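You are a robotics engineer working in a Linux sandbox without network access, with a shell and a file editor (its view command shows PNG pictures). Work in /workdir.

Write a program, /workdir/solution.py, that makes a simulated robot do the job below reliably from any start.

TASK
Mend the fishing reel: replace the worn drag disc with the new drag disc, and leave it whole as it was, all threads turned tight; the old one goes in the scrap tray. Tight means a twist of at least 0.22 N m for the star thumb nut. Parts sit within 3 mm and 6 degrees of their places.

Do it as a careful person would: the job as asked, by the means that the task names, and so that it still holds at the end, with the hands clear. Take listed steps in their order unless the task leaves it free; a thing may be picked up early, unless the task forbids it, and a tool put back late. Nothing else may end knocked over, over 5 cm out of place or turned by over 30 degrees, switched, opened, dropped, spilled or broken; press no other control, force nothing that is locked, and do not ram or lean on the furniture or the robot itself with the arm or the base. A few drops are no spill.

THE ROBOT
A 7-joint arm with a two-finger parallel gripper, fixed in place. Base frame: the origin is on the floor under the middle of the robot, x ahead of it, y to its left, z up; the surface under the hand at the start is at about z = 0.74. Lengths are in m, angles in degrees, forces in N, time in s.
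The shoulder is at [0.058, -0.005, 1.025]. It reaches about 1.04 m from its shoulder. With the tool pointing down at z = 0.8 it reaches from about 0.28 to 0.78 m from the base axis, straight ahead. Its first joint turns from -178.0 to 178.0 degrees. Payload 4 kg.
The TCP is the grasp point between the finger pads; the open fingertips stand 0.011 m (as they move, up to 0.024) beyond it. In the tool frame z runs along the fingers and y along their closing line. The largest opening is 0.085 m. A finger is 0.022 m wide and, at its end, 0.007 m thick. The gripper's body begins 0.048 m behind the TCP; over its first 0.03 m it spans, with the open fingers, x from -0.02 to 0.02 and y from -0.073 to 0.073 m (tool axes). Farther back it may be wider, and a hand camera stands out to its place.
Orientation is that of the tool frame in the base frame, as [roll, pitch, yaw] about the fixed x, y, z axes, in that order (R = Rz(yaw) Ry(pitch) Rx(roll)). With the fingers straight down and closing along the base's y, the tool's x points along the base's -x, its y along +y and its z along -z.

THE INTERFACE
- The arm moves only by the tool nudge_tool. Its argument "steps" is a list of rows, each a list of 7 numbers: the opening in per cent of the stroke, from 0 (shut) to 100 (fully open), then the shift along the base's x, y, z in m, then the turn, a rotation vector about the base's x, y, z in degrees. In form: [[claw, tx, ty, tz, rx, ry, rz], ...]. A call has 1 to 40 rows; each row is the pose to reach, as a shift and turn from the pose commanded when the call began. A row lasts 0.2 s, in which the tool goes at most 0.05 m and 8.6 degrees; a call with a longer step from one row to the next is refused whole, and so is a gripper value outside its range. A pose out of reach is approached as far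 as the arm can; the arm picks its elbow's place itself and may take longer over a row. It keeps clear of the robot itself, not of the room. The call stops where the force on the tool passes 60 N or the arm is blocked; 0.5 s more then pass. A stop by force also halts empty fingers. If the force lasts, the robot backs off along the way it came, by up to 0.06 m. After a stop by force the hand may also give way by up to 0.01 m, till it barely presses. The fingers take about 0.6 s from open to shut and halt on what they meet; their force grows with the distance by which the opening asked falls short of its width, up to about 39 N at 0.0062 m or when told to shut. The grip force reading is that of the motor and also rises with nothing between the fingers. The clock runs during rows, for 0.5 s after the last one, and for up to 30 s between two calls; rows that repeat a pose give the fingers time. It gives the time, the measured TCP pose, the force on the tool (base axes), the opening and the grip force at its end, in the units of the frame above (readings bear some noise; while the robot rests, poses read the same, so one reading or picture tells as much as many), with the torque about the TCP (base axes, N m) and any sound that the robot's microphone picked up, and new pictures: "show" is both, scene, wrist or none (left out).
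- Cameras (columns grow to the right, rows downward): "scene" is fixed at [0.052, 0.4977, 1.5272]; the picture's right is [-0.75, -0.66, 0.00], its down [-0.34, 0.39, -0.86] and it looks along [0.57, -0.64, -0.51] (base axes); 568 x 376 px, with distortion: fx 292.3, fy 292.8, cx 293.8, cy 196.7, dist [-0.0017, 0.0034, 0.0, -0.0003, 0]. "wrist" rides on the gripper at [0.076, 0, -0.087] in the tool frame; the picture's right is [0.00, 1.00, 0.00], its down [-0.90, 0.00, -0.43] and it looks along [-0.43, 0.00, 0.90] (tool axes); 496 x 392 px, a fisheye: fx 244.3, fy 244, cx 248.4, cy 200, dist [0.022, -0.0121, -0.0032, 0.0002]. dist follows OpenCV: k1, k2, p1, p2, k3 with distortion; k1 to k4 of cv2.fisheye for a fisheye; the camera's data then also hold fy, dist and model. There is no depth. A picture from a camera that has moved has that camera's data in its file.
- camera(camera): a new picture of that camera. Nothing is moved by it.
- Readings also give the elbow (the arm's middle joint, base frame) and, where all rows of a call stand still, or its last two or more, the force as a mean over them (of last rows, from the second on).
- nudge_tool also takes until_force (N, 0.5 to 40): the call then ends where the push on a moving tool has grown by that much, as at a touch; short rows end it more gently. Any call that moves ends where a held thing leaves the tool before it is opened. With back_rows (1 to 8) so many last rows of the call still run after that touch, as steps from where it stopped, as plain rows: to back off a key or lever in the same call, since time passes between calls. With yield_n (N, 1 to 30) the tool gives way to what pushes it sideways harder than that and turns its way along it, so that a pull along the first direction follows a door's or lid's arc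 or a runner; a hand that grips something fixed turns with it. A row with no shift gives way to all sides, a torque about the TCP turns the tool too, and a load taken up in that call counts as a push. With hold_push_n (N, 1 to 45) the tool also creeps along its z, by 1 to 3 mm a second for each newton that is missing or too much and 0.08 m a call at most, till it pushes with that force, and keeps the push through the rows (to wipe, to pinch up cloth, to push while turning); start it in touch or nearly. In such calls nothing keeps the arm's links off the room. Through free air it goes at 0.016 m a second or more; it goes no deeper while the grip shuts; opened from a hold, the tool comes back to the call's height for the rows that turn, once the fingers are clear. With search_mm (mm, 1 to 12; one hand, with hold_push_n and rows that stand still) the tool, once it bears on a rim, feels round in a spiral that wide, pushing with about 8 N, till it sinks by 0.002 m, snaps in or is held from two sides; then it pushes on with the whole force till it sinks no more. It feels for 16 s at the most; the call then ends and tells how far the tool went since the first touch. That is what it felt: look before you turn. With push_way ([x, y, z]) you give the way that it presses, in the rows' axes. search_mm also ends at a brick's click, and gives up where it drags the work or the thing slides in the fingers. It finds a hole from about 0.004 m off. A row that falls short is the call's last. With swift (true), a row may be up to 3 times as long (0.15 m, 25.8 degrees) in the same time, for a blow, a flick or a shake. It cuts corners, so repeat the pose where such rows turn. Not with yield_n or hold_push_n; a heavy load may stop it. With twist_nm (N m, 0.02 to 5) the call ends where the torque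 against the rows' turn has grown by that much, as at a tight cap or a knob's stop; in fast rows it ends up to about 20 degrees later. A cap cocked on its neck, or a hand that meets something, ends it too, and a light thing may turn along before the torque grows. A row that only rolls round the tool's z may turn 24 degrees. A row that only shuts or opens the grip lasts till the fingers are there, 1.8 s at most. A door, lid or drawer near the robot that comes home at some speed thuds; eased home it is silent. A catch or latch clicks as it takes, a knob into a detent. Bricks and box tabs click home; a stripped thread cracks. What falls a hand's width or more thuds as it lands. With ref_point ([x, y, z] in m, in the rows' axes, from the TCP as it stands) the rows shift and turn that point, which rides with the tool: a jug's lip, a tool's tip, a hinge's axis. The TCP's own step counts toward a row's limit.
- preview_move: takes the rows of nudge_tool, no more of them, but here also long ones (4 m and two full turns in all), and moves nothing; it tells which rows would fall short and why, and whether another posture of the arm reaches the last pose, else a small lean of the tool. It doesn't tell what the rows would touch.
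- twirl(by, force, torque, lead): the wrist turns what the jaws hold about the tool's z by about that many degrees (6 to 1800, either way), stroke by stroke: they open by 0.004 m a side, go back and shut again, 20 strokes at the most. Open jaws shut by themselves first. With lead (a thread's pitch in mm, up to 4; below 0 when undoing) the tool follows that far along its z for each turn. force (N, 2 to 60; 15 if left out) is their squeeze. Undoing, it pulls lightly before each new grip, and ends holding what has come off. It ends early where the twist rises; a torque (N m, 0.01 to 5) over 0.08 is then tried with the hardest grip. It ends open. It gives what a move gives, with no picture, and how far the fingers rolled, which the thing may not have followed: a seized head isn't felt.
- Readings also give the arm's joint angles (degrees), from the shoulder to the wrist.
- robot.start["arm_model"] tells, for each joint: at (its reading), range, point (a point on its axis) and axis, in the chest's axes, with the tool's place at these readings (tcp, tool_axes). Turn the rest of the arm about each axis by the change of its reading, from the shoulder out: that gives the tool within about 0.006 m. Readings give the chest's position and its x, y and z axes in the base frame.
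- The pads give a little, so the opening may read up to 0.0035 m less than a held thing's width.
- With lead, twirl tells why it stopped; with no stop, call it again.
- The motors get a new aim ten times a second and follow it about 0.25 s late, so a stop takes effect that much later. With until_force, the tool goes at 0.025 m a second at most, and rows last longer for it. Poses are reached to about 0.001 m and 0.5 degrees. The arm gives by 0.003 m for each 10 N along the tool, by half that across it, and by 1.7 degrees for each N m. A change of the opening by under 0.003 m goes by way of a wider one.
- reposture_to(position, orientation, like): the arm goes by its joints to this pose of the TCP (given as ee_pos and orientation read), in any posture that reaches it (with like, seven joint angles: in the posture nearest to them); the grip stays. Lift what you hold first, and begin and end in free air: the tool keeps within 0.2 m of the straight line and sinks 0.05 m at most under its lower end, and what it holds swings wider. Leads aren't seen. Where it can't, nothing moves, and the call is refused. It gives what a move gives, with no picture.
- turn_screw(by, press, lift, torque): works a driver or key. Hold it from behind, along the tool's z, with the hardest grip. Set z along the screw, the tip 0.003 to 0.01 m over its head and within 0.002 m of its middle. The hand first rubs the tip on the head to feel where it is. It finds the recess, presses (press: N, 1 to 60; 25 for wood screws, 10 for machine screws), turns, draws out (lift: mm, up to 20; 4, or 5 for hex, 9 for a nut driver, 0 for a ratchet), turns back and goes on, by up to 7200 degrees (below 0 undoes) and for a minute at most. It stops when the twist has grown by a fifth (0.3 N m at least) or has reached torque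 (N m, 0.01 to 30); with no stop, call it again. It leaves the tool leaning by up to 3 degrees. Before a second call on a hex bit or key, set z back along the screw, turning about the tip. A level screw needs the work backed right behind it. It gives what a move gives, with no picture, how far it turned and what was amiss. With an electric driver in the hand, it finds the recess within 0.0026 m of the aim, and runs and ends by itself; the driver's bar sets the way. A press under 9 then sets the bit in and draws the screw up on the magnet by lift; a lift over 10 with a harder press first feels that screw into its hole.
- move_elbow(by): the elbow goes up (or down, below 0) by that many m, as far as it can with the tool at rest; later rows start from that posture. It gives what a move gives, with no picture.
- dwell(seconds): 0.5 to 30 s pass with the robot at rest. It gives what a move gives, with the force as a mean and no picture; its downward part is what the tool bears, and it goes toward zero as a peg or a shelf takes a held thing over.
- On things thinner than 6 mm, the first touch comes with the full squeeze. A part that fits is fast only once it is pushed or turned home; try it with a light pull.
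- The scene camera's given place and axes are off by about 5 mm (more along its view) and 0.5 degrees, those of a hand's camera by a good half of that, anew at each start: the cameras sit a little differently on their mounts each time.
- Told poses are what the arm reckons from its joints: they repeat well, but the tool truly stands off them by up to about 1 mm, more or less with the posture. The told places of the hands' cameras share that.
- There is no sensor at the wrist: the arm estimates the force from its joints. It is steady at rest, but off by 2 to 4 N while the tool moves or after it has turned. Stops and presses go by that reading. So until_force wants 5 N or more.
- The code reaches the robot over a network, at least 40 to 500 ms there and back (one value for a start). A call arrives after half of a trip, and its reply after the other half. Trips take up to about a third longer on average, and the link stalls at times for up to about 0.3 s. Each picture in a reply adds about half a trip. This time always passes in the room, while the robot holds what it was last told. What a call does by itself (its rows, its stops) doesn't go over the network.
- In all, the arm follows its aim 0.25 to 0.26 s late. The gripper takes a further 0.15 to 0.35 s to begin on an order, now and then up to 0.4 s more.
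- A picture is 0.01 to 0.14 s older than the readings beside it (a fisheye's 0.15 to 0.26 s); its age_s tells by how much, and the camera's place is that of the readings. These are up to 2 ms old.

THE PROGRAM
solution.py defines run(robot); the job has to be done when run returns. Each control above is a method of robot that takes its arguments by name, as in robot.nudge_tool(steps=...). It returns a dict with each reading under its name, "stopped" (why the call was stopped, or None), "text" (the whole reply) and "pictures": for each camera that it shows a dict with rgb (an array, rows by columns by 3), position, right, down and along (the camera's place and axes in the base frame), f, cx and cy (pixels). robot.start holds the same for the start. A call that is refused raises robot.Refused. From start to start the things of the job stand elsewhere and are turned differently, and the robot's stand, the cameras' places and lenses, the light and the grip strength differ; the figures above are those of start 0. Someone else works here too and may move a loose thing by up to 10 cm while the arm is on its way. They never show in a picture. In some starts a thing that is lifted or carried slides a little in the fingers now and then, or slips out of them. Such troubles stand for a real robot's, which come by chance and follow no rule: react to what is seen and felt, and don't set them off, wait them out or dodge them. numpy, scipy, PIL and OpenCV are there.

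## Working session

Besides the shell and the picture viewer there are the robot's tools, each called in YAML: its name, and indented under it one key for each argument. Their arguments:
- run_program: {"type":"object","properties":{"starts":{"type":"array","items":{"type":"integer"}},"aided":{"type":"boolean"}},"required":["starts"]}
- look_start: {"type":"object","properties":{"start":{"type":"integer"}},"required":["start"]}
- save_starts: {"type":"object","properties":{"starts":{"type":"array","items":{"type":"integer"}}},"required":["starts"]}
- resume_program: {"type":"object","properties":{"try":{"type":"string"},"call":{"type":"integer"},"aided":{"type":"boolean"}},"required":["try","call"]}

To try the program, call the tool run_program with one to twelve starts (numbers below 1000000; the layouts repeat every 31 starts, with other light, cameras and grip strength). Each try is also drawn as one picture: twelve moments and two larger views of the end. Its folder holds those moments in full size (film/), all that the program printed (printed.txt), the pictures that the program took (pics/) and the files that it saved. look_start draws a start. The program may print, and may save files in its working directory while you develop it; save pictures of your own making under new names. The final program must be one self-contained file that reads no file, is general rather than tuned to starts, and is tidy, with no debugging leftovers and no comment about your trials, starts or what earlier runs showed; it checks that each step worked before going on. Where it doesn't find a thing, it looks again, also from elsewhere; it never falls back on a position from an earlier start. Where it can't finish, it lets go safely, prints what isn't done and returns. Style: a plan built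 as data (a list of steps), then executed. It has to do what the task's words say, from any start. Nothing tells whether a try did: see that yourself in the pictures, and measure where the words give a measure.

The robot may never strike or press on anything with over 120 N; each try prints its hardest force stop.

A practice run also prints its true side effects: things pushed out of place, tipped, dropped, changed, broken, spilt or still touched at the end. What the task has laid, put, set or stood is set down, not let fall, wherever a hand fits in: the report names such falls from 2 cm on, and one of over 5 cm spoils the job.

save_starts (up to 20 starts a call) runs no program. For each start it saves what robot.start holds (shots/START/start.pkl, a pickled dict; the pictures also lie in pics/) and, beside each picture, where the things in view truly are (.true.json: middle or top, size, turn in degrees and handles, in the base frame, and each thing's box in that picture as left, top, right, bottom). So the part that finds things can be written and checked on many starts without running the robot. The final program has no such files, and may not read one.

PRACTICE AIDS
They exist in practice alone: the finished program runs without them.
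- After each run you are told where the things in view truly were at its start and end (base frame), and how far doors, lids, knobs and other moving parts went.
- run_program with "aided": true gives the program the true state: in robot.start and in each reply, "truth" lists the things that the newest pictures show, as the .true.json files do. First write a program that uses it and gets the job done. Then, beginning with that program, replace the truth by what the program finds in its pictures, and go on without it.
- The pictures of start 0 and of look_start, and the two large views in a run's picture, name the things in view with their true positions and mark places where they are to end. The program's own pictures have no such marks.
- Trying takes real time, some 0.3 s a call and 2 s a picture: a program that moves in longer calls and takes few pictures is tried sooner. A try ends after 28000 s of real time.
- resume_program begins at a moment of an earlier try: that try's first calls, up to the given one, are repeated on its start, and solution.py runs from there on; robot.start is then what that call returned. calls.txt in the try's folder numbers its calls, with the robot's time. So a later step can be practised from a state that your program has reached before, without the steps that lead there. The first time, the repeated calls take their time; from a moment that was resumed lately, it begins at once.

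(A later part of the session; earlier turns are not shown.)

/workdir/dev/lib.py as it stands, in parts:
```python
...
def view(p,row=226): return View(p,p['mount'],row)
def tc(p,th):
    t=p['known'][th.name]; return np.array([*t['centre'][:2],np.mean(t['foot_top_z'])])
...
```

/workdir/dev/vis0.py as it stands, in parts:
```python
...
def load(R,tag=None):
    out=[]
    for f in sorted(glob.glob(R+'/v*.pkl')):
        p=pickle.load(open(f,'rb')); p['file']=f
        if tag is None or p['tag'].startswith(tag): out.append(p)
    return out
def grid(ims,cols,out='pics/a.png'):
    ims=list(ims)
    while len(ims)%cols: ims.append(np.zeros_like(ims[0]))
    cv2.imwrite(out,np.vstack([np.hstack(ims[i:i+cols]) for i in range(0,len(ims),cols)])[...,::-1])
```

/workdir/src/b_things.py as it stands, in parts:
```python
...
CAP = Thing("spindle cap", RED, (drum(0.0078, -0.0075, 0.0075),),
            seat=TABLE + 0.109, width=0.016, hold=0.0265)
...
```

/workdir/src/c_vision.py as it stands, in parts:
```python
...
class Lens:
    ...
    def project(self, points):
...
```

```bash
cd /workdir; cat -n src/e_mender.py | tail -n +331; cat dev/harness.py dev/build.sh dev/lib.py dev/ed.py
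```

```text
   331	            hand = hand.shifted((surface + 0.001 - hand.spread(shut)[:, 2].min()) * UP)
   332	            options += [(cost + extra + 0.03 * abs(more) + tight, margin, hand, spot)
   333	                        for (cost, spot), (margin, tight) in product(spots, MARGINS[:2])]
   334	        for _, margin, hand, spot in sorted(options, key=lambda option: option[0]):
   335	            hand = hand.shifted(spot * [1, 1, 0])
   336	            if (self.arm.reaches(hand) and self.arm.reaches(hand.at_height(CARRY))
   337	                    and self.table.clear(hand.spread(points), margin)):
   338	                return self.arm.unwound(hand)
   339	        raise Mishap(f"there is no room to set the {part.name} down")
   340	
   341	    def set_down(self, hand):
   342	        """Lower the held part till it rests, let go of it, and look how it lies."""
   343	        part = self.held
   344	        self.go(hand.shifted(0.014 * UP), step=0.02)
   345	        if not self.feel(hand.shifted(-0.012 * UP)):
   346	            raise Mishap(f"nothing was felt under the {part.name}")
   347	        self.where[part] = Pose.from_axes(hand.spread(self.in_hand.place) - 0.001 * UP,
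   348	                                          hand.axes @ self.in_hand.axes, hand.yaw)
   349	        self.release()
   350	        self.rise()
   351	        if self.grasp.square and hand.tilt == 0:
   352	            self.where[part] = Pose(self.where[part].place, self.where[part].yaw)
   353	            with suppress(Mishap):
   354	                self.where[part] = self.confirm(part, 0.01)
   355	        else:
   356	            self.lost.add(part)
   357	        self.search(part)
   358	
   359	    def park(self):
   360	        """Set the held part down on a spot of the table that is seen to be bare."""
   361	        for _ in range(4):
   362	            self.redraw()
   363	            hand = self.choose_placing(self.table.parking_spots(), TABLE)
   364	            spot = hand.spread(self.in_hand.place)
   365	            self.travel(Pose(spot, hand.yaw).at_height(CARRY))
   366	            view = self.look()
   367	            if np.mean(view.sample(view.match(TABLE_BLUE), lattice(spot, TABLE, 0.03, 0.002)) > 0) > 0.85:
   368	                if hand.tilt:
   369	                    self.travel(hand.at_height(CARRY))
   370	                return self.set_down(hand)
   371	            self.table.bare[apart(self.table.points, spot) < 0.04] = 0
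   372	        raise Mishap("no bare spot was found on the table")
   373	
   374	    # ---- the nut
   375	
   376	    def grip_nut(self, yaw_near):
   377	        """Grip the nut on the spindle across two pairs of its arms."""
   378	        nut = self.where[NUT]
   379	        hand = Pose(self.reel.place, yaw_near + wrap(nut.yaw - yaw_near, 60))
   380	        hand = hand.at_height(self.foot(NUT) + NUT.hold - 0.0005)
   381	        self.grasp = Grasp(hand, NUT.width, 0.060)
   382	        if self.arm.aim.place[2] > hand.place[2] + 0.01 or apart(self.arm.aim.place, hand.place) > 0.004:
   383	            self.travel(hand.at_height(CARRY), gap=self.grasp.opening)
   384	            self.go(hand, step=0.005, until_force=10)
   385	        else:
   386	            self.go(hand)
   387	        self.close_on(NUT)
   388	        return hand
   389	
   390	    def sight_nut(self):
   391	        self.redraw()
   392	        self.travel(self.above(self.reel.place, self.reel.yaw + 180, CARRY), gap=OPEN)
   393	        self.where[NUT] = Pose(self.where[NUT].place, self.confirm(NUT, 0.004).yaw)
   394	
   395	    def unscrew(self):
   396	        """Undo the nut half a turn at a time, till a light pull lifts it off."""
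   397	        self.sight_nut()
   398	        for _ in range(20):
   399	            hand = self.grip_nut(self.over_spindle(CARRY).yaw - 90)
   400	            hand = Pose(hand.place + PITCH / 2 * UP, hand.yaw + 180)
   401	            if not self.arm.move(hand):
   402	                break
   403	            foot = min(self.foot(NUT) + PITCH / 2, THREAD_START)
   404	            self.where[NUT] = hand.at_height(foot + NUT.height / 2)
   405	            self.arm.move(hand.shifted(0.003 * UP))
   406	            if self.arm.pose.place[2] > hand.place[2] + 0.002:
   407	                self.take_over(NUT)
   408	                if self.move(hand.at_height(CARRY), step=0.003, until_force=12):
   409	                    return
   410	                self.held = None
   411	            self.arm.move(self.arm.aim, gap=self.grasp.opening)
   412	        self.release()
   413	        raise Mishap("the nut did not come off")
   414	
   415	    def tighten_nut(self):
   416	        """Screw the nut down till it holds a twist, and see that it is on its seat."""
   417	        self.put_on(NUT)
   418	        self.sight_nut()
   419	        for _ in range(24):
   420	            hand = self.grip_nut(self.over_spindle(CARRY).yaw + 90)
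   421	            goal = Pose(hand.place - (PITCH / 2 + 0.0005) * UP, hand.yaw - 180)
   422	            twists = []
   423	            if not self.arm.move(goal, swing=4.5, twist_nm=0.5):
   424	                for _ in range(3):
   425	                    self.arm.move(Pose(self.arm.aim.place, self.arm.aim.yaw - 3))
   426	                    twists.append(self.arm.reading["ft_torque"][2])
   427	            yaw, gap = self.arm.pose.yaw, self.arm.reading["finger_gap"]
   428	            self.arm.move(self.arm.aim, gap=self.grasp.opening)
   429	            foot = max(self.foot(NUT) - PITCH * (hand.yaw - yaw) / 360, NUT.seat)
   430	            self.where[NUT] = Pose(hand.place, yaw).at_height(foot + NUT.height / 2)
   431	            if twists:
   432	                felt = np.mean(twists) - self.arm.reading["ft_torque"][2]
   433	                sprung = (yaw - self.arm.pose.yaw) / WRIST_GIVE
   434	                print("TWIST", twists, round(felt, 2), round(sprung, 2), gap, foot)
   435	                if (felt + sprung) / 2 > TIGHT or gap > NUT.width + 0.001:
   436	                    self.release()
   437	                    return self.check_seated(NUT)
   438	        self.release()
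   439	        raise Mishap("the nut did not become tight")
   440	
   441	    # ---- the other steps
   442	
   443	    def find_reel(self):
   444	        """Find the reel from the scene camera's hint, or else by looking along the table."""
   445	        scene = self.robot.camera(camera="scene")["pictures"]["scene"]
   446	        lookouts = reel_hints(View(scene, np.zeros(7), len(scene["rgb"])))
   447	        lookouts += [0.55 * along(bearing(self.robot.start["ee_pos"]) + more) for more in (0, 35, -35)]
   448	
   449	        def look_over(place):
   450	            self.go(self.above(place, bearing(place) + 180, OVERHEAD), gap=OPEN, rest=2)
   451	            return self.look()
   452	
   453	        if self.arm.aim.place[2] < OVERHEAD:
   454	            self.go(self.arm.drawn_in(self.arm.aim.at_height(OVERHEAD)))
   455	        for lookout in lookouts:
   456	            view = look_over(lookout)
   457	            for hint in reel_hints(view):
   458	                view = view if apart(hint, view.eye) < 0.06 else look_over(hint)
   459	                self.reel = recognise_reel(view, hint)
   460	                if self.reel:
   461	                    self.table = TableMap(self.reel)
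   462	                    return self.table.learn(view)
   463	        raise Mishap("the reel was not found")
   464	
   465	    def measure_reel(self):
   466	        """Look at the reel from three sides, to learn its axis and how the camera sits."""
   467	        views = []
   468	        for more in (-110, 0, 110):
   469	            yaw = self.over_spindle(CARRY).yaw + more
   470	            for ahead, z in ((0.05, 0.96), (0.0, CARRY), (0.05, CARRY)):
   471	                self.go(Pose(self.reel.place + ahead * along(yaw), yaw).at_height(z), rest=2)
   472	                views.append(self.look())
   473	        self.mount, self.reel = calibrate(views, self.reel)
   474	        for part in (CAP, NUT, PLATE, WORN_DISC):
   475	            self.where[part] = self.seated(part, self.reel.yaw + 180)
   476	        for thing in (NEW_DISC, TRAY):
   477	            self.where[thing] = Pose(self.reel.spread([-0.17, 0, 0]), self.reel.yaw + 180)
   478	            self.lost.add(thing)
   479	
   480	    def set_aside(self, part):
   481	        """Take a part off and leave it on the table, out of the way."""
   482	        self.search(part)
   483	        if self.held is part or self.foot(part) > TABLE + 0.003 or apart(self.where[part].place, self.reel.place) < 0.1:
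   484	            self.pick_up(part)
   485	            self.park()
   486	
   487	    def scrap(self, part):
   488	        """Take a part off and lay it in the scrap tray."""
   489	        self.search(TRAY)
   490	        self.pick_up(part)
   491	        self.redraw()
   492	        self.travel(self.above(self.where[TRAY].place, self.arm.aim.yaw, CARRY))
   493	        tray = self.where[TRAY] = self.confirm(TRAY, 0.02)
   494	        spots = [(1000 * apart(offset, 0.0), tray.spread(offset))
   495	                 for offset in block((-0.02, -0.01, 0, 0.01, 0.02), (-0.01, 0, 0.01), (0,))]
   496	        hand = self.choose_placing(spots, TRAY_FLOOR)
   497	        self.travel(hand.at_height(CARRY))
   498	        self.confirm(TRAY, 0.006)
   499	        self.set_down(hand)
   500	        inside = abs((self.where[part].place - tray.place) @ tray.axes)[:2] < TRAY_INSIDE[-1, :2] - 0.014
   501	        if not inside.all() or self.foot(part) > TRAY_FLOOR + 0.004:
   502	            raise Mishap(f"the {part.name} does not lie in the tray")
   503	
   504	    def put_on(self, part):
   505	        """Slip a part over the spindle, feeling for its hole if it does not go on at once."""
   506	        self.search(part)
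   507	        rest = THREAD_START if part is NUT else part.seat
   508	        if self.on_spindle(part) and self.foot(part) < rest + 0.004:
   509	            return
   510	        self.pick_up(part)
   511	        if not self.grasp.square:
   512	            self.park()
   513	            self.pick_up(part)
   514	        if self.grasp.square:
   515	            self.sight_spindle()
   516	            top = self.over_spindle(TABLE + SPINDLE[:, 2].max() + part.hold + 0.004)
   517	            self.travel(top.at_height(CARRY))
   518	            for x, y in FEELING:
   519	                hand = Pose(top.spread([x / 1000, y / 1000, 0]), top.yaw)
   520	                self.settle(hand)
   521	                touched = self.feel(hand.at_height(rest + part.hold - 0.009))
   522	                if touched and self.arm.pose.place[2] < rest + part.hold + 0.004:
   523	                    if part is CAP:
   524	                        self.feel(self.arm.aim.shifted(-0.012 * UP), PRESS)
   525	                    self.where[part] = top.at_height(rest + part.height / 2)
   526	                    self.release()
   527	                    return None if part is NUT else self.check_seated(part)
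   528	                self.go(hand, step=0.005)
   529	        self.park()
   530	        raise Mishap(f"the {part.name} did not go on the spindle")
   531	
   532	    def check_seated(self, part):
   533	        """Seen at a slant, a part that sits too high would appear off the axis."""
   534	        self.where[part] = self.seated(part, self.where[part].yaw)
   535	        self.rise()
   536	        self.go(self.over_spindle(max(CARRY, part.seat + 0.085)), gap=OPEN, rest=2)
   537	        self.confirm(part, 0.003)
   538	
   539	    def press_cap(self):
   540	        """Press the cap home with shut fingers, and feel that its top is at the right height."""
   541	        self.put_on(CAP)
   542	        home = self.over_spindle(CAP.seat + CAP.height + tip_reach(0.0))
   543	        self.redraw()
   544	        self.travel(home.shifted(0.012 * UP), gap=0.0)
   545	        self.feel(home.shifted(-0.009 * UP), PRESS)
   546	        error = self.arm.pose.place[2] - home.place[2]
   547	        self.go(home.shifted(0.02 * UP), step=0.01)
   548	        if abs(error) > 0.0025:
   549	            self.lost.add(CAP)
   550	            raise Mishap("the cap is not at its height")
   551	        self.check_seated(CAP)
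   552	
   553	    def stand_clear(self):
   554	        self.rise()
   555	        self.go(self.arm.drawn_in(Pose(self.arm.aim.place, self.arm.aim.yaw).at_height(OVERHEAD)), gap=OPEN)
   556	
   557	    def give_up(self):
   558	        """Set down what is held, and take the hand away."""
   559	        if self.held:
   560	            with suppress(Mishap, self.robot.Refused):
   561	                self.park()
   562	        with suppress(Mishap, self.robot.Refused):
   563	            if self.held:
   564	                self.feel(self.arm.aim.at_height(TABLE))
   565	                self.release()
   566	            self.stand_clear()
   567	
   568	
   569	# ---------------------------------------------------------------- the plan
   570	
   571	TRIES = 8
   572	PLAN = [
   573	    ("find the reel", Mender.find_reel),
   574	    ("measure the reel", Mender.measure_reel),
   575	    ("find the scrap tray", Mender.search, TRAY),
   576	    ("find the new drag disc", Mender.search, NEW_DISC),
   577	    ("pull the spindle cap off and set it aside", Mender.set_aside, CAP),
   578	    ("unscrew the star thumb nut and set it aside", Mender.set_aside, NUT),
   579	    ("lift the pressure plate off and set it aside", Mender.set_aside, PLATE),
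   580	    ("lay the worn drag disc in the scrap tray", Mender.scrap, WORN_DISC),
   581	    ("put the new drag disc on", Mender.put_on, NEW_DISC),
   582	    ("put the pressure plate back", Mender.put_on, PLATE),
   583	    ("put the star thumb nut back and turn it tight", Mender.tighten_nut),
   584	    ("put the spindle cap back and press it home", Mender.press_cap),
   585	    ("take the hand away", Mender.stand_clear),
   586	]
   587	
   588	
   589	def run(robot):
   590	    mender = Mender(robot)
   591	    for index, (name, skill, *things) in enumerate(PLAN):
   592	        for _ in range(TRIES):
   593	            try:
   594	                skill(mender, *things)
   595	                break
   596	            except (Mishap, robot.Refused) as trouble:
   597	                print(f"Trouble in the step '{name}': {trouble}")
   598	        else:
   599	            mender.give_up()
   600	            print("Not done:", "; ".join(step[0] for step in PLAN[index:]))
   601	            return
   602	    print("The reel is mended, and the worn disc lies in the scrap tray.")


import pickle, sys, time, traceback
np.set_printoptions(suppress=True,linewidth=170,precision=2)
class Spy:
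    def __init__(s, robot):
        s.r=robot; s.start=robot.start; s.Refused=robot.Refused; s.truth={}; s.n=0; s.last=robot.start; s.take(robot.start)
        s.log=open('log.txt','w')
    def take(s,rep):
        for t in rep.get('truth') or []: s.truth[t['name']]=t
    def say(s,*a):
        __builtins__['print'](*a,file=s.log,flush=True) if isinstance(__builtins__,dict) else __builtins__.print(*a,file=s.log,flush=True)
    def __getattr__(s,name):
        def call(**kw):
            f=sys._getframe(1); st=[]
            while f and f.f_code.co_name not in('run','<module>'):
                if f.f_code.co_name not in('move','go','w','look'): st.append(f.f_code.co_name)
                f=f.f_back
            try: rep=getattr(s.r,name)(**kw)
            except s.Refused as e: s.say('REFUSED',e); raise
            s.n+=1; s.take(rep)
            if name=='camera':
                d=dict(rep['pictures'][kw['camera']]); d.update(truth=rep.get('truth'),known=dict(s.truth),stack=st[::-1],state={k:s.last[k] for k in('ee_pos','orientation','finger_gap')},tag='>'.join(st[::-1]),mount=M[0].mount,reel=M[0].reel and M[0].reel.numbers)
                pickle.dump(d,open(f'v{s.n:04d}.pkl','wb')); s.say(s.n,'PIC','>'.join(st[::-1]))
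            elif 'ee_pos' in rep:
                s.last=r=rep
                keys=('clock','ee_pos','orientation','ft_','finger_','joint','elbow','chest','mean force')
                s.say(s.n,'>'.join(st[::-1][-2:]),r['ee_pos'],r['orientation'],'F',r['ft_force'],'T',r['ft_torque'][2],'g',r['finger_gap'],'j',round(r['joint angles'][2]),round(r['joint angles'][6]),[l[:70] for l in r['text'].split('\n') if not l.startswith(keys)] or '')
            return rep
        return call
M=[]; S=[]
def true_centre(th):
    t=S[0].truth.get(th.name)
    return None if t is None else np.array([*t['centre'][:2],np.mean(t['foot_top_z'])])
def report(tag,th,pose):
    t=S[0].truth.get(th.name)
    S[0].say('  #',tag,th.name,'at',pose.place*1000,'tilt',round(pose.tilt),*(() if t is None else ('err',(pose.place-true_centre(th))*1000,'true tilt',t['tilt'],'dyaw',round(wrap(pose.yaw-t['yaw'],60)))))
def after(cls,name,fn):
    old=getattr(cls,name)
    def w(self,*a,**k):
        pre=set(getattr(self,'lost',()))
        r=old(self,*a,**k); fn(self,r,pre,*a); return r
    setattr(cls,name,w)
    for i,st in enumerate(PLAN):
        if st[1] is old: PLAN[i]=(st[0],w,*st[2:])
after(Mender,'__init__',lambda m,r,p,*a:M.append(m))
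after(Outline,'overlap',lambda o,r,p,pose:S[0].say('     overlap',o.thing.name,round(float(r),2),pose.place*1000,round(pose.tilt)))
after(Mender,'confirm',lambda m,r,p,th,w:(report('confirm d=%.1f'%(1000*apart(r.place,m.where[th].place)),th,r)))
after(Mender,'search',lambda m,r,p,th:th in p and report('found',th,m.where[th]))
def axis(m,tag):
    t=S[0].truth.get('reel spool'); S[0].say('  #',tag,m.reel.place*1000,round(m.reel.yaw,1),t and (m.reel.place-t['centre'])[:2]*1000,'mount',m.mount*[1e3,1e3,1e3,1,1,1,100])
after(Mender,'measure_reel',lambda m,*a:axis(m,'measured'))
after(Mender,'find_reel',lambda m,*a:axis(m,'rough'))
after(Mender,'sight_spindle',lambda m,*a:axis(m,'sighted'))
after(Mender,'choose_grasp',lambda m,g,p,th:S[0].say('  # grasp',th.name,g.hand.numbers*[1e3,1e3,1e3,1,1,1],'pitch',g.pitch,g.square,round(g.opening-g.width,3)))
after(Mender,'close_on',lambda m,r,p,th:S[0].say('  # closed' if th is not NUT else '  closed',th.name,'pulled',(m.arm.pose.place-m.grasp.hand.place)@m.grasp.hand.axes*1000,m.arm.reading['finger_gap']))
_fd=find_dots
def find_dots(v,reel,w):
    d,o=_fd(v,reel,w); S[0].say('     dots',len(d),((d-reel.spread(o)).mean(0)*1000)[:2] if len(d) else ''); return d,o
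_print=print
def print(*a):
    _print(*a); S[0].say('  #!!',*a)
_run=run
def run(robot):
    S.append(Spy(robot)); t=time.process_time()
    try: _run(S[0])
    except Exception: print(traceback.format_exc())
    print('cpu',round(time.process_time()-t),'calls',S[0].n,'clock',S[0].last['clock'])
#!/bin/bash
# usage: build.sh [final | extra harness files]
cd /workdir; cat src/*.py > dev/m.py
if [ "$1" = final ]; then cp dev/m.py solution.py; else cat dev/m.py dev/harness.py "$@" > solution.py; fi
python3 -c "import solution" && wc -l dev/m.py; rm -rf __pycache__
from m import *
import pickle,glob,sys,time
from vis0 import grid, load
np.set_printoptions(suppress=True,linewidth=170,precision=2)
TH={t.name:t for t in(CAP,NUT,PLATE,WORN_DISC,NEW_DISC,TRAY)}
def view(p,row=226): return View(p,p['mount'],row)
def tc(p,th):
    t=p['known'][th.name]; return np.array([*t['centre'][:2],np.mean(t['foot_top_z'])])
def show(o,pose,sc=1):
    out=[]
    for (v,zoom,shift,_),(shape,patch) in zip(o.patches,o.shapes(pose)):
        im=cv2.warpAffine(v.picture['rgb'],np.c_[zoom*np.eye(2),shift],(160,160),flags=cv2.INTER_CUBIC); e=np.dstack([(patch*127+127).astype(np.uint8)]*3)
        im=(255*(im/255.)**.7).astype(np.uint8)
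        cv2.drawContours(e,cv2.findContours(shape.astype(np.uint8),0,1)[0],-1,(255,0,0),1); out.append(cv2.resize(np.vstack([im,e]),None,fx=sc,fy=sc,interpolation=cv2.INTER_AREA))
    return out
def mapimg(t):
    im=cv2.applyColorMap(np.clip((t.heights-TABLE)*1500,0,255).astype(np.uint8),cv2.COLORMAP_VIRIDIS)[...,::-1].copy(); im[t.bare>0]//=2; im[t.bare>0]+=np.array([0,0,100],np.uint8); return im[::-1]
def sub(f,a,b,n=1):
    f='/workdir/src/'+{'a':'a_geometry.py','b':'b_things.py','c':'c_vision.py','d':'d_arm.py','e':'e_mender.py'}[f]
    s=open(f).read(); assert s.count(a)>=1,('missing',a); assert n==0 or s.count(a)==n,('many',a); open(f,'w').write(s.replace(a,b))
def between(f,a,b,new):
    f='/workdir/src/'+{'a':'a_geometry.py','b':'b_things.py','c':'c_vision.py','d':'d_arm.py','e':'e_mender.py'}[f]
    s=open(f).read(); i=s.index(a); j=s.index(b,i+1); open(f,'w').write(s[:i]+new+s[j:])
```

```bash
cd /workdir; ls runs | tail -20; ls runs/017_start13 | grep -v pkl; cat runs/017_start13/printed.txt; grep -n "  #" runs/017_start13/log.txt | cut -c1-200 | head -90
```

```text
013_start10
013_start11
013_start12
013_start4
013_start5
013_start6
013_start7
013_start8
013_start9
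014_start3
015_start3
016_start3
017_start11
017_start13
017_start14
017_start16
017_start17
017_start21
017_start4
017_start7
calls.txt
film
film.png
log.txt
pics
printed.txt
solution.py
Trouble in the step 'unscrew the star thumb nut and set it aside': the star thumb nut slipped out of the fingers
Trouble in the step 'put the new drag disc on': the fingers missed the new drag disc
TWIST [0.52, 0.63, 0.59] 0.43 0.47 0.0432 0.833
Trouble in the step 'put the spindle cap back and press it home': the spindle cap did not go on the spindle
Trouble in the step 'put the spindle cap back and press it home': the spindle cap did not go on the spindle
Trouble in the step 'put the spindle cap back and press it home': the spindle cap did not go on the spindle
Trouble in the step 'put the spindle cap back and press it home': the spindle cap did not go on the spindle
Trouble in the step 'put the spindle cap back and press it home': the spindle cap did not go on the spindle
Trouble in the step 'put the spindle cap back and press it home': the spindle cap did not go on the spindle
Trouble in the step 'put the spindle cap back and press it home': the spindle cap did not go on the spindle
Trouble in the step 'put the spindle cap back and press it home': the spindle cap did not go on the spindle
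Not done: put the spindle cap back and press it home; take the hand away
cpu 32 calls 835 clock 1614.0
5:  # rough [564. -30. 740.] 0.0 [4. 0.] mount [0. 0. 0. 0. 0. 0. 0.]
33:  # measured [561.14 -30.2  740.  ] -0.2 [ 1.14 -0.2 ] mount [ 0.53  1.91 -0.16  0.22 -0.24  0.02 -0.01]
60:  # found scrap tray at [ 455.29 -238.36  751.  ] tilt 0 err [-0.71  0.64  0.  ] true tilt 0 dyaw 0
84:  # found new drag disc at [582.02 134.31 744.5 ] tilt 0 err [ 1.02 -0.69  0.  ] true tilt 0 dyaw -28
85:  # grasp spindle cap [561.14 -30.2  875.5  179.83   0.     0.  ] pitch 0.0 True 0.016
94:  # closed spindle cap pulled [-0.36  0.2  -0.1 ] 0.016
105:  # confirm d=6.3 spindle cap at [420.62 -23.75 747.5 ] tilt 0 err [ 0.63  0.25 -0.5 ] true tilt 90 dyaw 8
109:  # confirm d=0.0 star thumb nut at [561.14 -30.2  839.  ] tilt 0 err [ 1.14 -0.2   0.  ] true tilt 0 dyaw 0
215:  #!! Trouble in the step 'unscrew the star thumb nut and set it aside': the star thumb nut slipped out of the fingers
223:  # found star thumb nut at [436.28 -99.25 746.  ] tilt 0 err [ 1.28 -0.25  0.  ] true tilt 0 dyaw -1
224:  # grasp pressure plate [561.14 -30.2  850.   179.83   0.     0.  ] pitch 0.0 True 0.016
232:  # closed pressure plate pulled [ 0.04  0.4  -0.1 ] 0.024
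244:  # confirm d=0.5 pressure plate at [419.5  66.  746.5] tilt 0 err [0.5 0.  0. ] true tilt 0 dyaw 22
245:  # grasp worn drag disc [561.14 -30.2  836.   179.83   0.     0.  ] pitch 0.0 True 0.016
251:  # closed worn drag disc pulled [-0.06 -0.2  -0.4 ] 0.038
257:  # confirm d=2.8 scrap tray at [ 458.04 -238.73  751.  ] tilt 0 err [2.04 0.27 0.  ] true tilt 0 dyaw 0
261:  # confirm d=1.5 scrap tray at [ 456.67 -239.36  751.  ] tilt 0 err [ 0.67 -0.36  0.  ] true tilt 0 dyaw 0
269:  # confirm d=2.5 worn drag disc at [ 455.54 -239.23  748.5 ] tilt 0 err [-0.46 -0.23  0.  ] true tilt 0 dyaw 13
270:  # grasp new drag disc [582.02 134.31 765.   179.83   0.     0.  ] pitch 0.0 True 0.016
274:  # confirm d=0.4 new drag disc at [581.64 134.44 744.5 ] tilt 0 err [ 0.64 -0.56  0.  ] true tilt 0 dyaw -28
275:  # grasp new drag disc [581.64 134.44 765.   179.83   0.     0.  ] pitch 0.0 True 0.016
280:  # confirm d=1.2 new drag disc at [580.52 134.81 744.5 ] tilt 0 err [-0.48 -0.19  0.  ] true tilt 0 dyaw -28
287:  #!! Trouble in the step 'put the new drag disc on': the fingers missed the new drag disc
319:  # found new drag disc at [492.27 173.19 744.5 ] tilt 0 err [0.27 0.19 0.  ] true tilt 0 dyaw -26
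320:  # grasp new drag disc [492.27 173.19 765.   179.83   0.     0.  ] pitch 0.0 True 0.016
325:  # confirm d=0.6 new drag disc at [492.89 173.19 744.5 ] tilt 0 err [0.89 0.19 0.  ] true tilt 0 dyaw -26
326:  # grasp new drag disc [492.89 173.19 765.   179.83   0.     0.  ] pitch 0.0 True 0.016
331:  # confirm d=1.1 new drag disc at [491.77 173.19 744.5 ] tilt 0 err [-0.23  0.19  0.  ] true tilt 0 dyaw -26
338:  # closed new drag disc pulled [ 0.59  0.19 -0.2 ] 0.0364
344:  # sighted [561.04 -30.37 740.  ] -0.2 [ 1.04 -0.37] mount [ 0.53  1.91 -0.16  0.22 -0.24  0.02 -0.01]
357:  # confirm d=0.7 new drag disc at [561.29 -29.74 815.5 ] tilt 0 err [ 1.29  0.26 -0.  ] true tilt 0 dyaw -25
358:  # grasp pressure plate [419.5   66.   770.   179.83   0.     0.  ] pitch 0.0 True 0.016
362:  # confirm d=0.3 pressure plate at [419.75  65.88 746.5 ] tilt 0 err [ 0.75 -0.13  0.  ] true tilt 0 dyaw 22
363:  # grasp pressure plate [419.75  65.88 770.   179.83   0.     0.  ] pitch 0.0 True 0.016
368:  # confirm d=1.0 pressure plate at [418.88  66.25 746.5 ] tilt 0 err [-0.12  0.25  0.  ] true tilt 0 dyaw 22
375:  # closed pressure plate pulled [-0.05 -0.03 -0.1 ] 0.0236
381:  # sighted [561.01 -30.16 740.  ] -0.2 [ 1.01 -0.16] mount [ 0.53  1.91 -0.16  0.22 -0.24  0.02 -0.01]
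391:  # confirm d=0.7 pressure plate at [561.64 -29.79 826.5 ] tilt 0 err [ 1.64  0.21 -0.  ] true tilt 0 dyaw 19
392:  # grasp star thumb nut [436.28 -99.25 764.   269.5    0.     0.  ] pitch 0.0 True 0.016
396:  # confirm d=0.5 star thumb nut at [436.65 -99.   746.  ] tilt 0 err [1.65 0.   0.  ] true tilt 0 dyaw 0
397:  # grasp star thumb nut [436.65 -99.   764.   270.     0.     0.  ] pitch 0.0 True 0.016
402:  # confirm d=0.8 star thumb nut at [436.4  -99.75 746.  ] tilt 0 err [ 1.4  -0.75  0.  ] true tilt 0 dyaw 0
414:  # sighted [561.1  -30.29 740.  ] -0.2 [ 1.1  -0.29] mount [ 0.53  1.91 -0.16  0.22 -0.24  0.02 -0.01]
424:  # confirm d=0.1 star thumb nut at [561.23 -30.29 846.  ] tilt 0 err [ 1.23 -0.29  0.  ] true tilt 0 dyaw -1
517:  #!! TWIST [0.52, 0.63, 0.59] 0.43 0.47 0.0432 0.833
524:  # confirm d=0.8 star thumb nut at [560.35 -30.29 839.  ] tilt 0 err [ 0.35 -0.29  0.  ] true tilt 0 dyaw 0
525:  # grasp spindle cap [420.62 -23.75 766.5  179.83   0.     0.  ] pitch 0.0 True 0.016
529:  # confirm d=0.2 spindle cap at [420.5  -23.88 747.5 ] tilt 0 err [ 0.5   0.13 -0.5 ] true tilt 90 dyaw 8
530:  # grasp spindle cap [420.5  -23.88 766.5  179.83   0.     0.  ] pitch 0.0 True 0.016
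535:  # confirm d=0.2 spindle cap at [420.25 -23.88 747.5 ] tilt 0 err [ 0.25  0.13 -0.5 ] true tilt 90 dyaw 8
542:  # closed spindle cap pulled [-0.4   0.32 -0.6 ] 0.0152
548:  # sighted [561.02 -30.1  740.  ] -0.2 [ 1.02 -0.1 ] mount [ 0.53  1.91 -0.16  0.22 -0.24  0.02 -0.01]
590:  # confirm d=0.4 spindle cap at [420.38 -30.   747.5 ] tilt 0 err [ 0.38  0.   -0.5 ] true tilt 90 dyaw 1
591:  #!! Trouble in the step 'put the spindle cap back and press it home': the spindle cap did not go on the spindle
592:  # grasp spindle cap [420.38 -30.   766.5  179.83   0.     0.  ] pitch 0.0 True 0.016
596:  # confirm d=0.4 spindle cap at [420.   -30.12 747.5 ] tilt 0 err [ 0.   -0.13 -0.5 ] true tilt 90 dyaw 1
597:  # grasp spindle cap [420.   -30.12 766.5  179.83   0.     0.  ] pitch 0.0 True 0.016
602:  # confirm d=0.5 spindle cap at [420.25 -29.75 747.5 ] tilt 0 err [ 0.25  0.25 -0.5 ] true tilt 90 dyaw 1
607:  # closed spindle cap pulled [-0.1   0.07  0.6 ] 0.0152
613:  # sighted [560.93 -30.17 740.  ] -0.2 [ 0.93 -0.17] mount [ 0.53  1.91 -0.16  0.22 -0.24  0.02 -0.01]
657:  # confirm d=0.3 spindle cap at [420.   -29.75 747.5 ] tilt 0 err [ 1.    0.25 -0.5 ] true tilt 90 dyaw 0
658:  #!! Trouble in the step 'put the spindle cap back and press it home': the spindle cap did not go on the spindle
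659:  # grasp spindle cap [420.   -29.75 766.5  179.83   0.     0.  ] pitch 0.0 True 0.016
663:  # confirm d=0.4 spindle cap at [420.   -30.12 747.5 ] tilt 0 err [ 1.   -0.13 -0.5 ] true tilt 90 dyaw 0
664:  # grasp spindle cap [420.   -30.12 766.5  179.83   0.     0.  ] pitch 0.0 True 0.016
669:  # confirm d=0.5 spindle cap at [419.75 -29.75 747.5 ] tilt 0 err [ 0.75  0.25 -0.5 ] true tilt 90 dyaw 0
674:  # closed spindle cap pulled [-0.2   0.47  0.2 ] 0.0152
680:  # sighted [560.71 -30.1  740.  ] -0.2 [ 0.71 -0.1 ] mount [ 0.53  1.91 -0.16  0.22 -0.24  0.02 -0.01]
725:  # confirm d=1.6 spindle cap at [418.38 -30.   747.5 ] tilt 0 err [ 0.38  0.   -0.5 ] true tilt 90 dyaw 0
726:  #!! Trouble in the step 'put the spindle cap back and press it home': the spindle cap did not go on the spindle
727:  # grasp spindle cap [418.38 -30.   766.5  179.83   0.     0.  ] pitch 0.0 True 0.016
731:  # confirm d=0.6 spindle cap at [418.62 -30.5  747.5 ] tilt 0 err [ 0.63 -0.5  -0.5 ] true tilt 90 dyaw 0
732:  # grasp spindle cap [418.62 -30.5  766.5  179.83   0.     0.  ] pitch 0.0 True 0.016
737:  # confirm d=0.5 spindle cap at [418.5 -30.  747.5] tilt 0 err [ 0.5  0.  -0.5] true tilt 90 dyaw 0
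742:  # closed spindle cap pulled [0.22 0.7  0.6 ] 0.0152
748:  # sighted [560.98 -30.2  740.  ] -0.2 [ 0.98 -0.2 ] mount [ 0.53  1.91 -0.16  0.22 -0.24  0.02 -0.01]
788:  # confirm d=1.0 spindle cap at [419.  -30.  747.5] tilt 0 err [ 1.   0.  -0.5] true tilt 90 dyaw 0
789:  #!! Trouble in the step 'put the spindle cap back and press it home': the spindle cap did not go on the spindle
790:  # grasp spindle cap [419.   -30.   766.5  179.83   0.     0.  ] pitch 0.0 True 0.016
794:  # confirm d=0.0 spindle cap at [419.  -30.  747.5] tilt 0 err [ 1.   0.  -0.5] true tilt 90 dyaw 0
795:  # grasp spindle cap [419.   -30.   766.5  179.83   0.     0.  ] pitch 0.0 True 0.016
800:  # confirm d=0.1 spindle cap at [419.12 -30.   747.5 ] tilt 0 err [ 1.13  0.   -0.5 ] true tilt 90 dyaw 0
805:  # closed spindle cap pulled [-0.4 -0.3  0. ] 0.0148
811:  # sighted [560.88 -30.29 740.  ] -0.2 [ 0.88 -0.29] mount [ 0.53  1.91 -0.16  0.22 -0.24  0.02 -0.01]
854:  # confirm d=0.4 spindle cap at [419.62 -30.   747.5 ] tilt 0 err [ 0.63  0.   -0.5 ] true tilt 90 dyaw 0
855:  #!! Trouble in the step 'put the spindle cap back and press it home': the spindle cap did not go on the spindle
856:  # grasp spindle cap [419.62 -30.   766.5  179.83   0.     0.  ] pitch 0.0 True 0.016
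860:  # confirm d=0.1 spindle cap at [419.62 -30.12 747.5 ] tilt 0 err [ 0.63 -0.13 -0.5 ] true tilt 90 dyaw 0
861:  # grasp spindle cap [419.62 -30.12 766.5  179.83   0.     0.  ] pitch 0.0 True 0.016
866:  # confirm d=0.2 spindle cap at [419.5 -30.  747.5] tilt 0 err [ 0.5  0.  -0.5] true tilt 90 dyaw 0
```

```bash
cd /workdir; sed -n 85,108p runs/017_start13/log.txt | cut -c1-220; sed -n 548,560p runs/017_start13/log.txt | cut -c1-220; cat dev/vis0.py | grep -n "def grid" -A14; grep -n "def load" -A6 dev/vis0.py; ls dev
```

```text
  # grasp spindle cap [561.14 -30.2  875.5  179.83   0.     0.  ] pitch 0.0 True 0.016
64 pick_up>travel [0.5053, 0.0887, 0.8956] [179.9, 0.1, 110.0] F [-1.8, -1.3, -0.9] T 0.17 g 0.0852 j -48 70 
65 pick_up>travel [0.5613, -0.0299, 0.8952] [180.0, 0.1, -0.5] F [-3.2, -1.5, -2.0] T 0.09 g 0.0316 j -18 -7 
66 set_aside>pick_up [0.5614, -0.0298, 0.8955] [180.0, 0.0, -0.4] F [-2.9, -1.0, -0.7] T 0.15 g 0.0316 j -18 -7 
67 pick_up>settle [0.5613, -0.0298, 0.8954] [180.0, 0.0, -0.4] F [-2.9, -1.3, -0.8] T 0.15 g 0.0316 j -18 -7 
68 pick_up>settle [0.5608, -0.031, 0.8957] [180.0, 0.0, 0.1] F [-2.4, -1.2, -0.9] T 0.13 g 0.0316 j -18 -6 
69 pick_up>settle [0.561, -0.0298, 0.8955] [180.0, 0.0, 0.1] F [-2.2, -0.5, -0.8] T 0.05 g 0.0316 j -18 -6 
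70 set_aside>pick_up [0.5615, -0.0303, 0.8754] [-180.0, 0.1, -0.4] F [-1.5, -1.8, -0.2] T 0.08 g 0.0316 j -17 -7 
71 pick_up>close_on [0.5615, -0.0304, 0.8754] [-180.0, 0.0, -0.4] F [-0.3, -1.7, -0.5] T 0.05 g 0.016 j -17 -7 
  # closed spindle cap pulled [-0.36  0.2  -0.1 ] 0.016
72 set_aside>pick_up [0.5612, -0.0298, 0.8961] [-180.0, 0.0, -0.4] F [-0.2, 0.1, -1.6] T -0.15 g 0.016 j -18 -7 ['heard: pop']
73 park>travel [0.42, -0.03, 0.8953] [-180.0, 0.1, -0.4] F [0.5, 0.4, 0.3] T 0.13 g 0.0156 j -19 -5 
74 PIC set_aside>park
75 park>set_down [0.4201, -0.0302, 0.7809] [-180.0, 0.1, -0.4] F [-0.6, -0.2, -0.2] T 0.05 g 0.0156 j -13 -12 
76 set_down>feel [0.4206, -0.0301, 0.7626] [-180.0, 0.1, -0.4] F [0.9, -0.9, 0.5] T -0.06 g 0.0156 j -12 -13 ['stopped in row 18: the force on the tool changed by as much as was ask']
77 set_down>release [0.4208, -0.0301, 0.7628] [-180.0, 0.0, -0.4] F [1.6, -0.3, 1.3] T -0.06 g 0.0316 j -12 -13 
78 set_down>release [0.4197, -0.0299, 0.7827] [-180.0, 0.0, -0.4] F [-0.1, 0.3, -0.2] T -0.03 g 0.0316 j -13 -12 
79 set_down>rise [0.4199, -0.0298, 0.8949] [-180.0, 0.0, -0.4] F [-0.6, 1.0, 0.3] T -0.19 g 0.0316 j -20 -5 
80 PIC set_aside>park>set_down>confirm
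     overlap spindle cap 0.94 [420.62 -23.75 747.5 ] 0
  # confirm d=6.3 spindle cap at [420.62 -23.75 747.5 ] tilt 0 err [ 0.63  0.25 -0.5 ] true tilt 90 dyaw 8
81 sight_nut>travel [0.4859, -0.0301, 0.8948] [-180.0, 0.0, -0.4] F [-0.1, -0.3, 0.0] T 0.0 g 0.0852 j -18 -6 
82 PIC set_aside>pick_up>unscrew>sight_nut>confirm
     overlap star thumb nut 0.81 [561.14 -30.2  839.  ] 0
  # sighted [561.02 -30.1  740.  ] -0.2 [ 1.02 -0.1 ] mount [ 0.53  1.91 -0.16  0.22 -0.24  0.02 -0.01]
416 put_on>travel [0.5614, -0.0301, 0.8953] [-179.9, 0.0, -0.4] F [-0.9, 1.4, 0.4] T -0.2 g 0.0152 j -12 -4 
417 put_on>settle [0.5609, -0.0298, 0.8878] [-179.9, -0.1, 0.1] F [0.1, -0.3, 0.1] T -0.07 g 0.0152 j -12 -3 
418 put_on>settle [0.5613, -0.0301, 0.8874] [-179.9, -0.1, -0.4] F [0.1, -0.6, 0.2] T -0.18 g 0.0152 j -12 -4 
419 put_on>feel [0.5613, -0.0301, 0.8818] [-179.9, -0.1, -0.4] F [-1.1, 1.5, 0.9] T 0.06 g 0.0152 j -12 -4 ['stopped in row 9: the force on the tool changed by as much as was aske']
420 press_cap>put_on [0.5614, -0.03, 0.8875] [-179.9, -0.1, -0.4] F [0.0, 1.5, -1.0] T 0.1 g 0.0152 j -12 -4 
421 put_on>settle [0.5588, -0.0308, 0.8872] [-179.9, -0.1, -0.4] F [-0.4, 0.7, 0.0] T 0.02 g 0.0152 j -12 -4 
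422 put_on>settle [0.5591, -0.0297, 0.8869] [-179.9, -0.1, 0.1] F [-0.4, 1.5, -0.4] T 0.06 g 0.0152 j -12 -3 
423 put_on>settle [0.5602, -0.0296, 0.8884] [179.6, 0.1, -0.4] F [0.7, 1.8, -1.1] T -0.06 g 0.0152 j -12 -4 
424 put_on>feel [0.5591, -0.0303, 0.8817] [-179.9, 0.0, 0.1] F [0.0, -1.2, 2.0] T 0.04 g 0.0152 j -12 -3 ['stopped in row 8: the force on the tool changed by as much as was aske']
425 press_cap>put_on [0.5588, -0.0307, 0.887] [-179.9, 0.0, 0.1] F [-0.1, -0.1, -0.7] T 0.01 g 0.0152 j -12 -3 
426 put_on>settle [0.5619, -0.0304, 0.8872] [-179.9, 0.0, 0.1] F [-0.2, -1.8, -0.5] T 0.19 g 0.0152 j -12 -3 
427 put_on>settle [0.5631, -0.0305, 0.8873] [-179.9, 0.0, -0.4] F [-1.1, -0.4, 0.0] T 0.13 g 0.0152 j -12 -4 
26:def grid(ims,cols,out='pics/a.png'):
27-    ims=list(ims)
28-    while len(ims)%cols: ims.append(np.zeros_like(ims[0]))
29-    cv2.imwrite(out,np.vstack([np.hstack(ims[i:i+cols]) for i in range(0,len(ims),cols)])[...,::-1])
20:def load(R,tag=None):
21-    out=[]
22-    for f in sorted(glob.glob(R+'/v*.pkl')):
23-        p=pickle.load(open(f,'rb')); p['file']=f
24-        if tag is None or p['tag'].startswith(tag): out.append(p)
25-    return out
26-def grid(ims,cols,out='pics/a.png'):
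aided1.py
arm.py
build.sh
ed.py
harness.py
lib.py
lib0.py
m.py
mont.py
short.sh
slides.py
spy.py
t1.py
t2.py
t3.py
t4.py
t5.py
t6.py
t7.py
t8.py
t9.py
vis0.py
```

```bash
cd /workdir; cat > dev/t10.py <<'E'
from lib import *
ims=[]
for R in ('runs/017_start13','runs/017_start14','runs/017_start4'):
    n=0
    for p in load(R):
        if 'confirm' in p['tag'] and ('press_cap' in p['tag'] or p['tag'].startswith('set_aside>park')):
            v=view(p); c=tc(p,CAP); u=v.project(c)
            if not(30<u[0]<466 and 30<u[1]<260): continue
            im=cv2.getRectSubPix(p['rgb'],(48,48),tuple(map(float,u))); im=cv2.resize(im,(200,200),interpolation=cv2.INTER_CUBIC)
            cv2.putText(im,str(p['known'][CAP.name]['tilt']),(3,15),0,.5,(255,255,255)); ims.append(im); n+=1
            if n>5: break
grid(ims,6)
E
PYTHONPATH=dev python3 dev/t10.py
```

```text
Traceback (most recent call last):
  File "/workdir/dev/t10.py", line 1, in <module>
    from lib import *
  File "/workdir/dev/lib.py", line 1, in <module>
    from m import *
  File "/workdir/dev/m.py", line 12, in <module>
    import cv2
ModuleNotFoundError: No module named 'cv2'
```

View /workdir/pics/a.png

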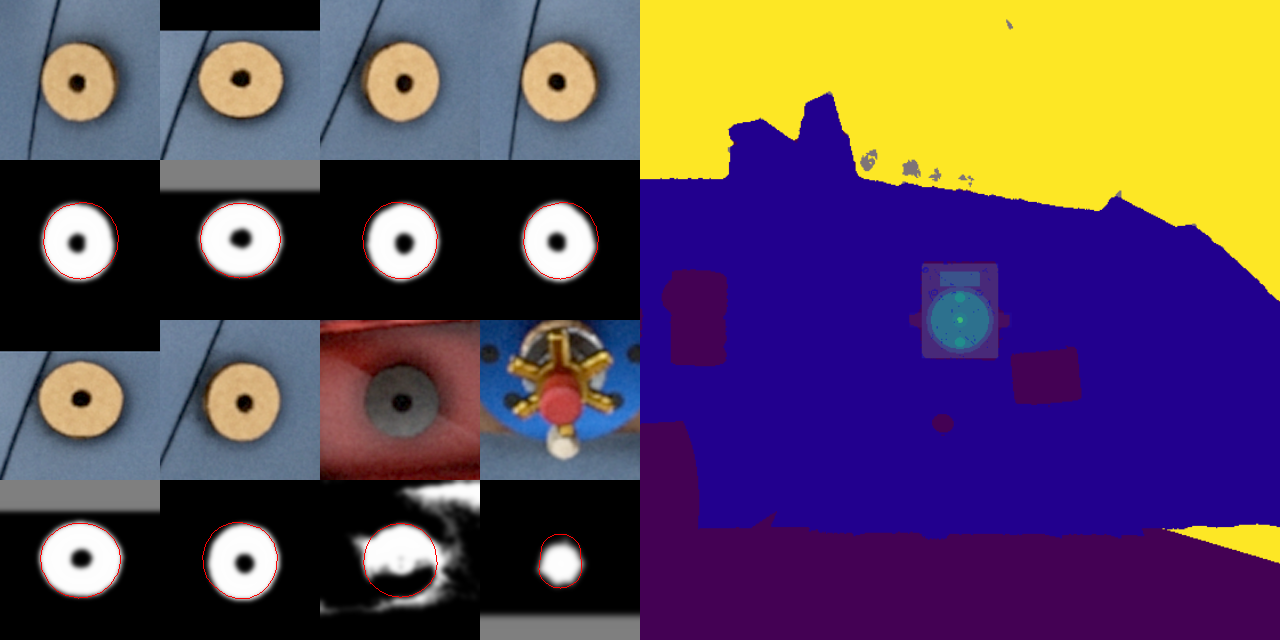

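```bash
cd /workdir; python3 dev/t10.py
```

```text
(no output)
```

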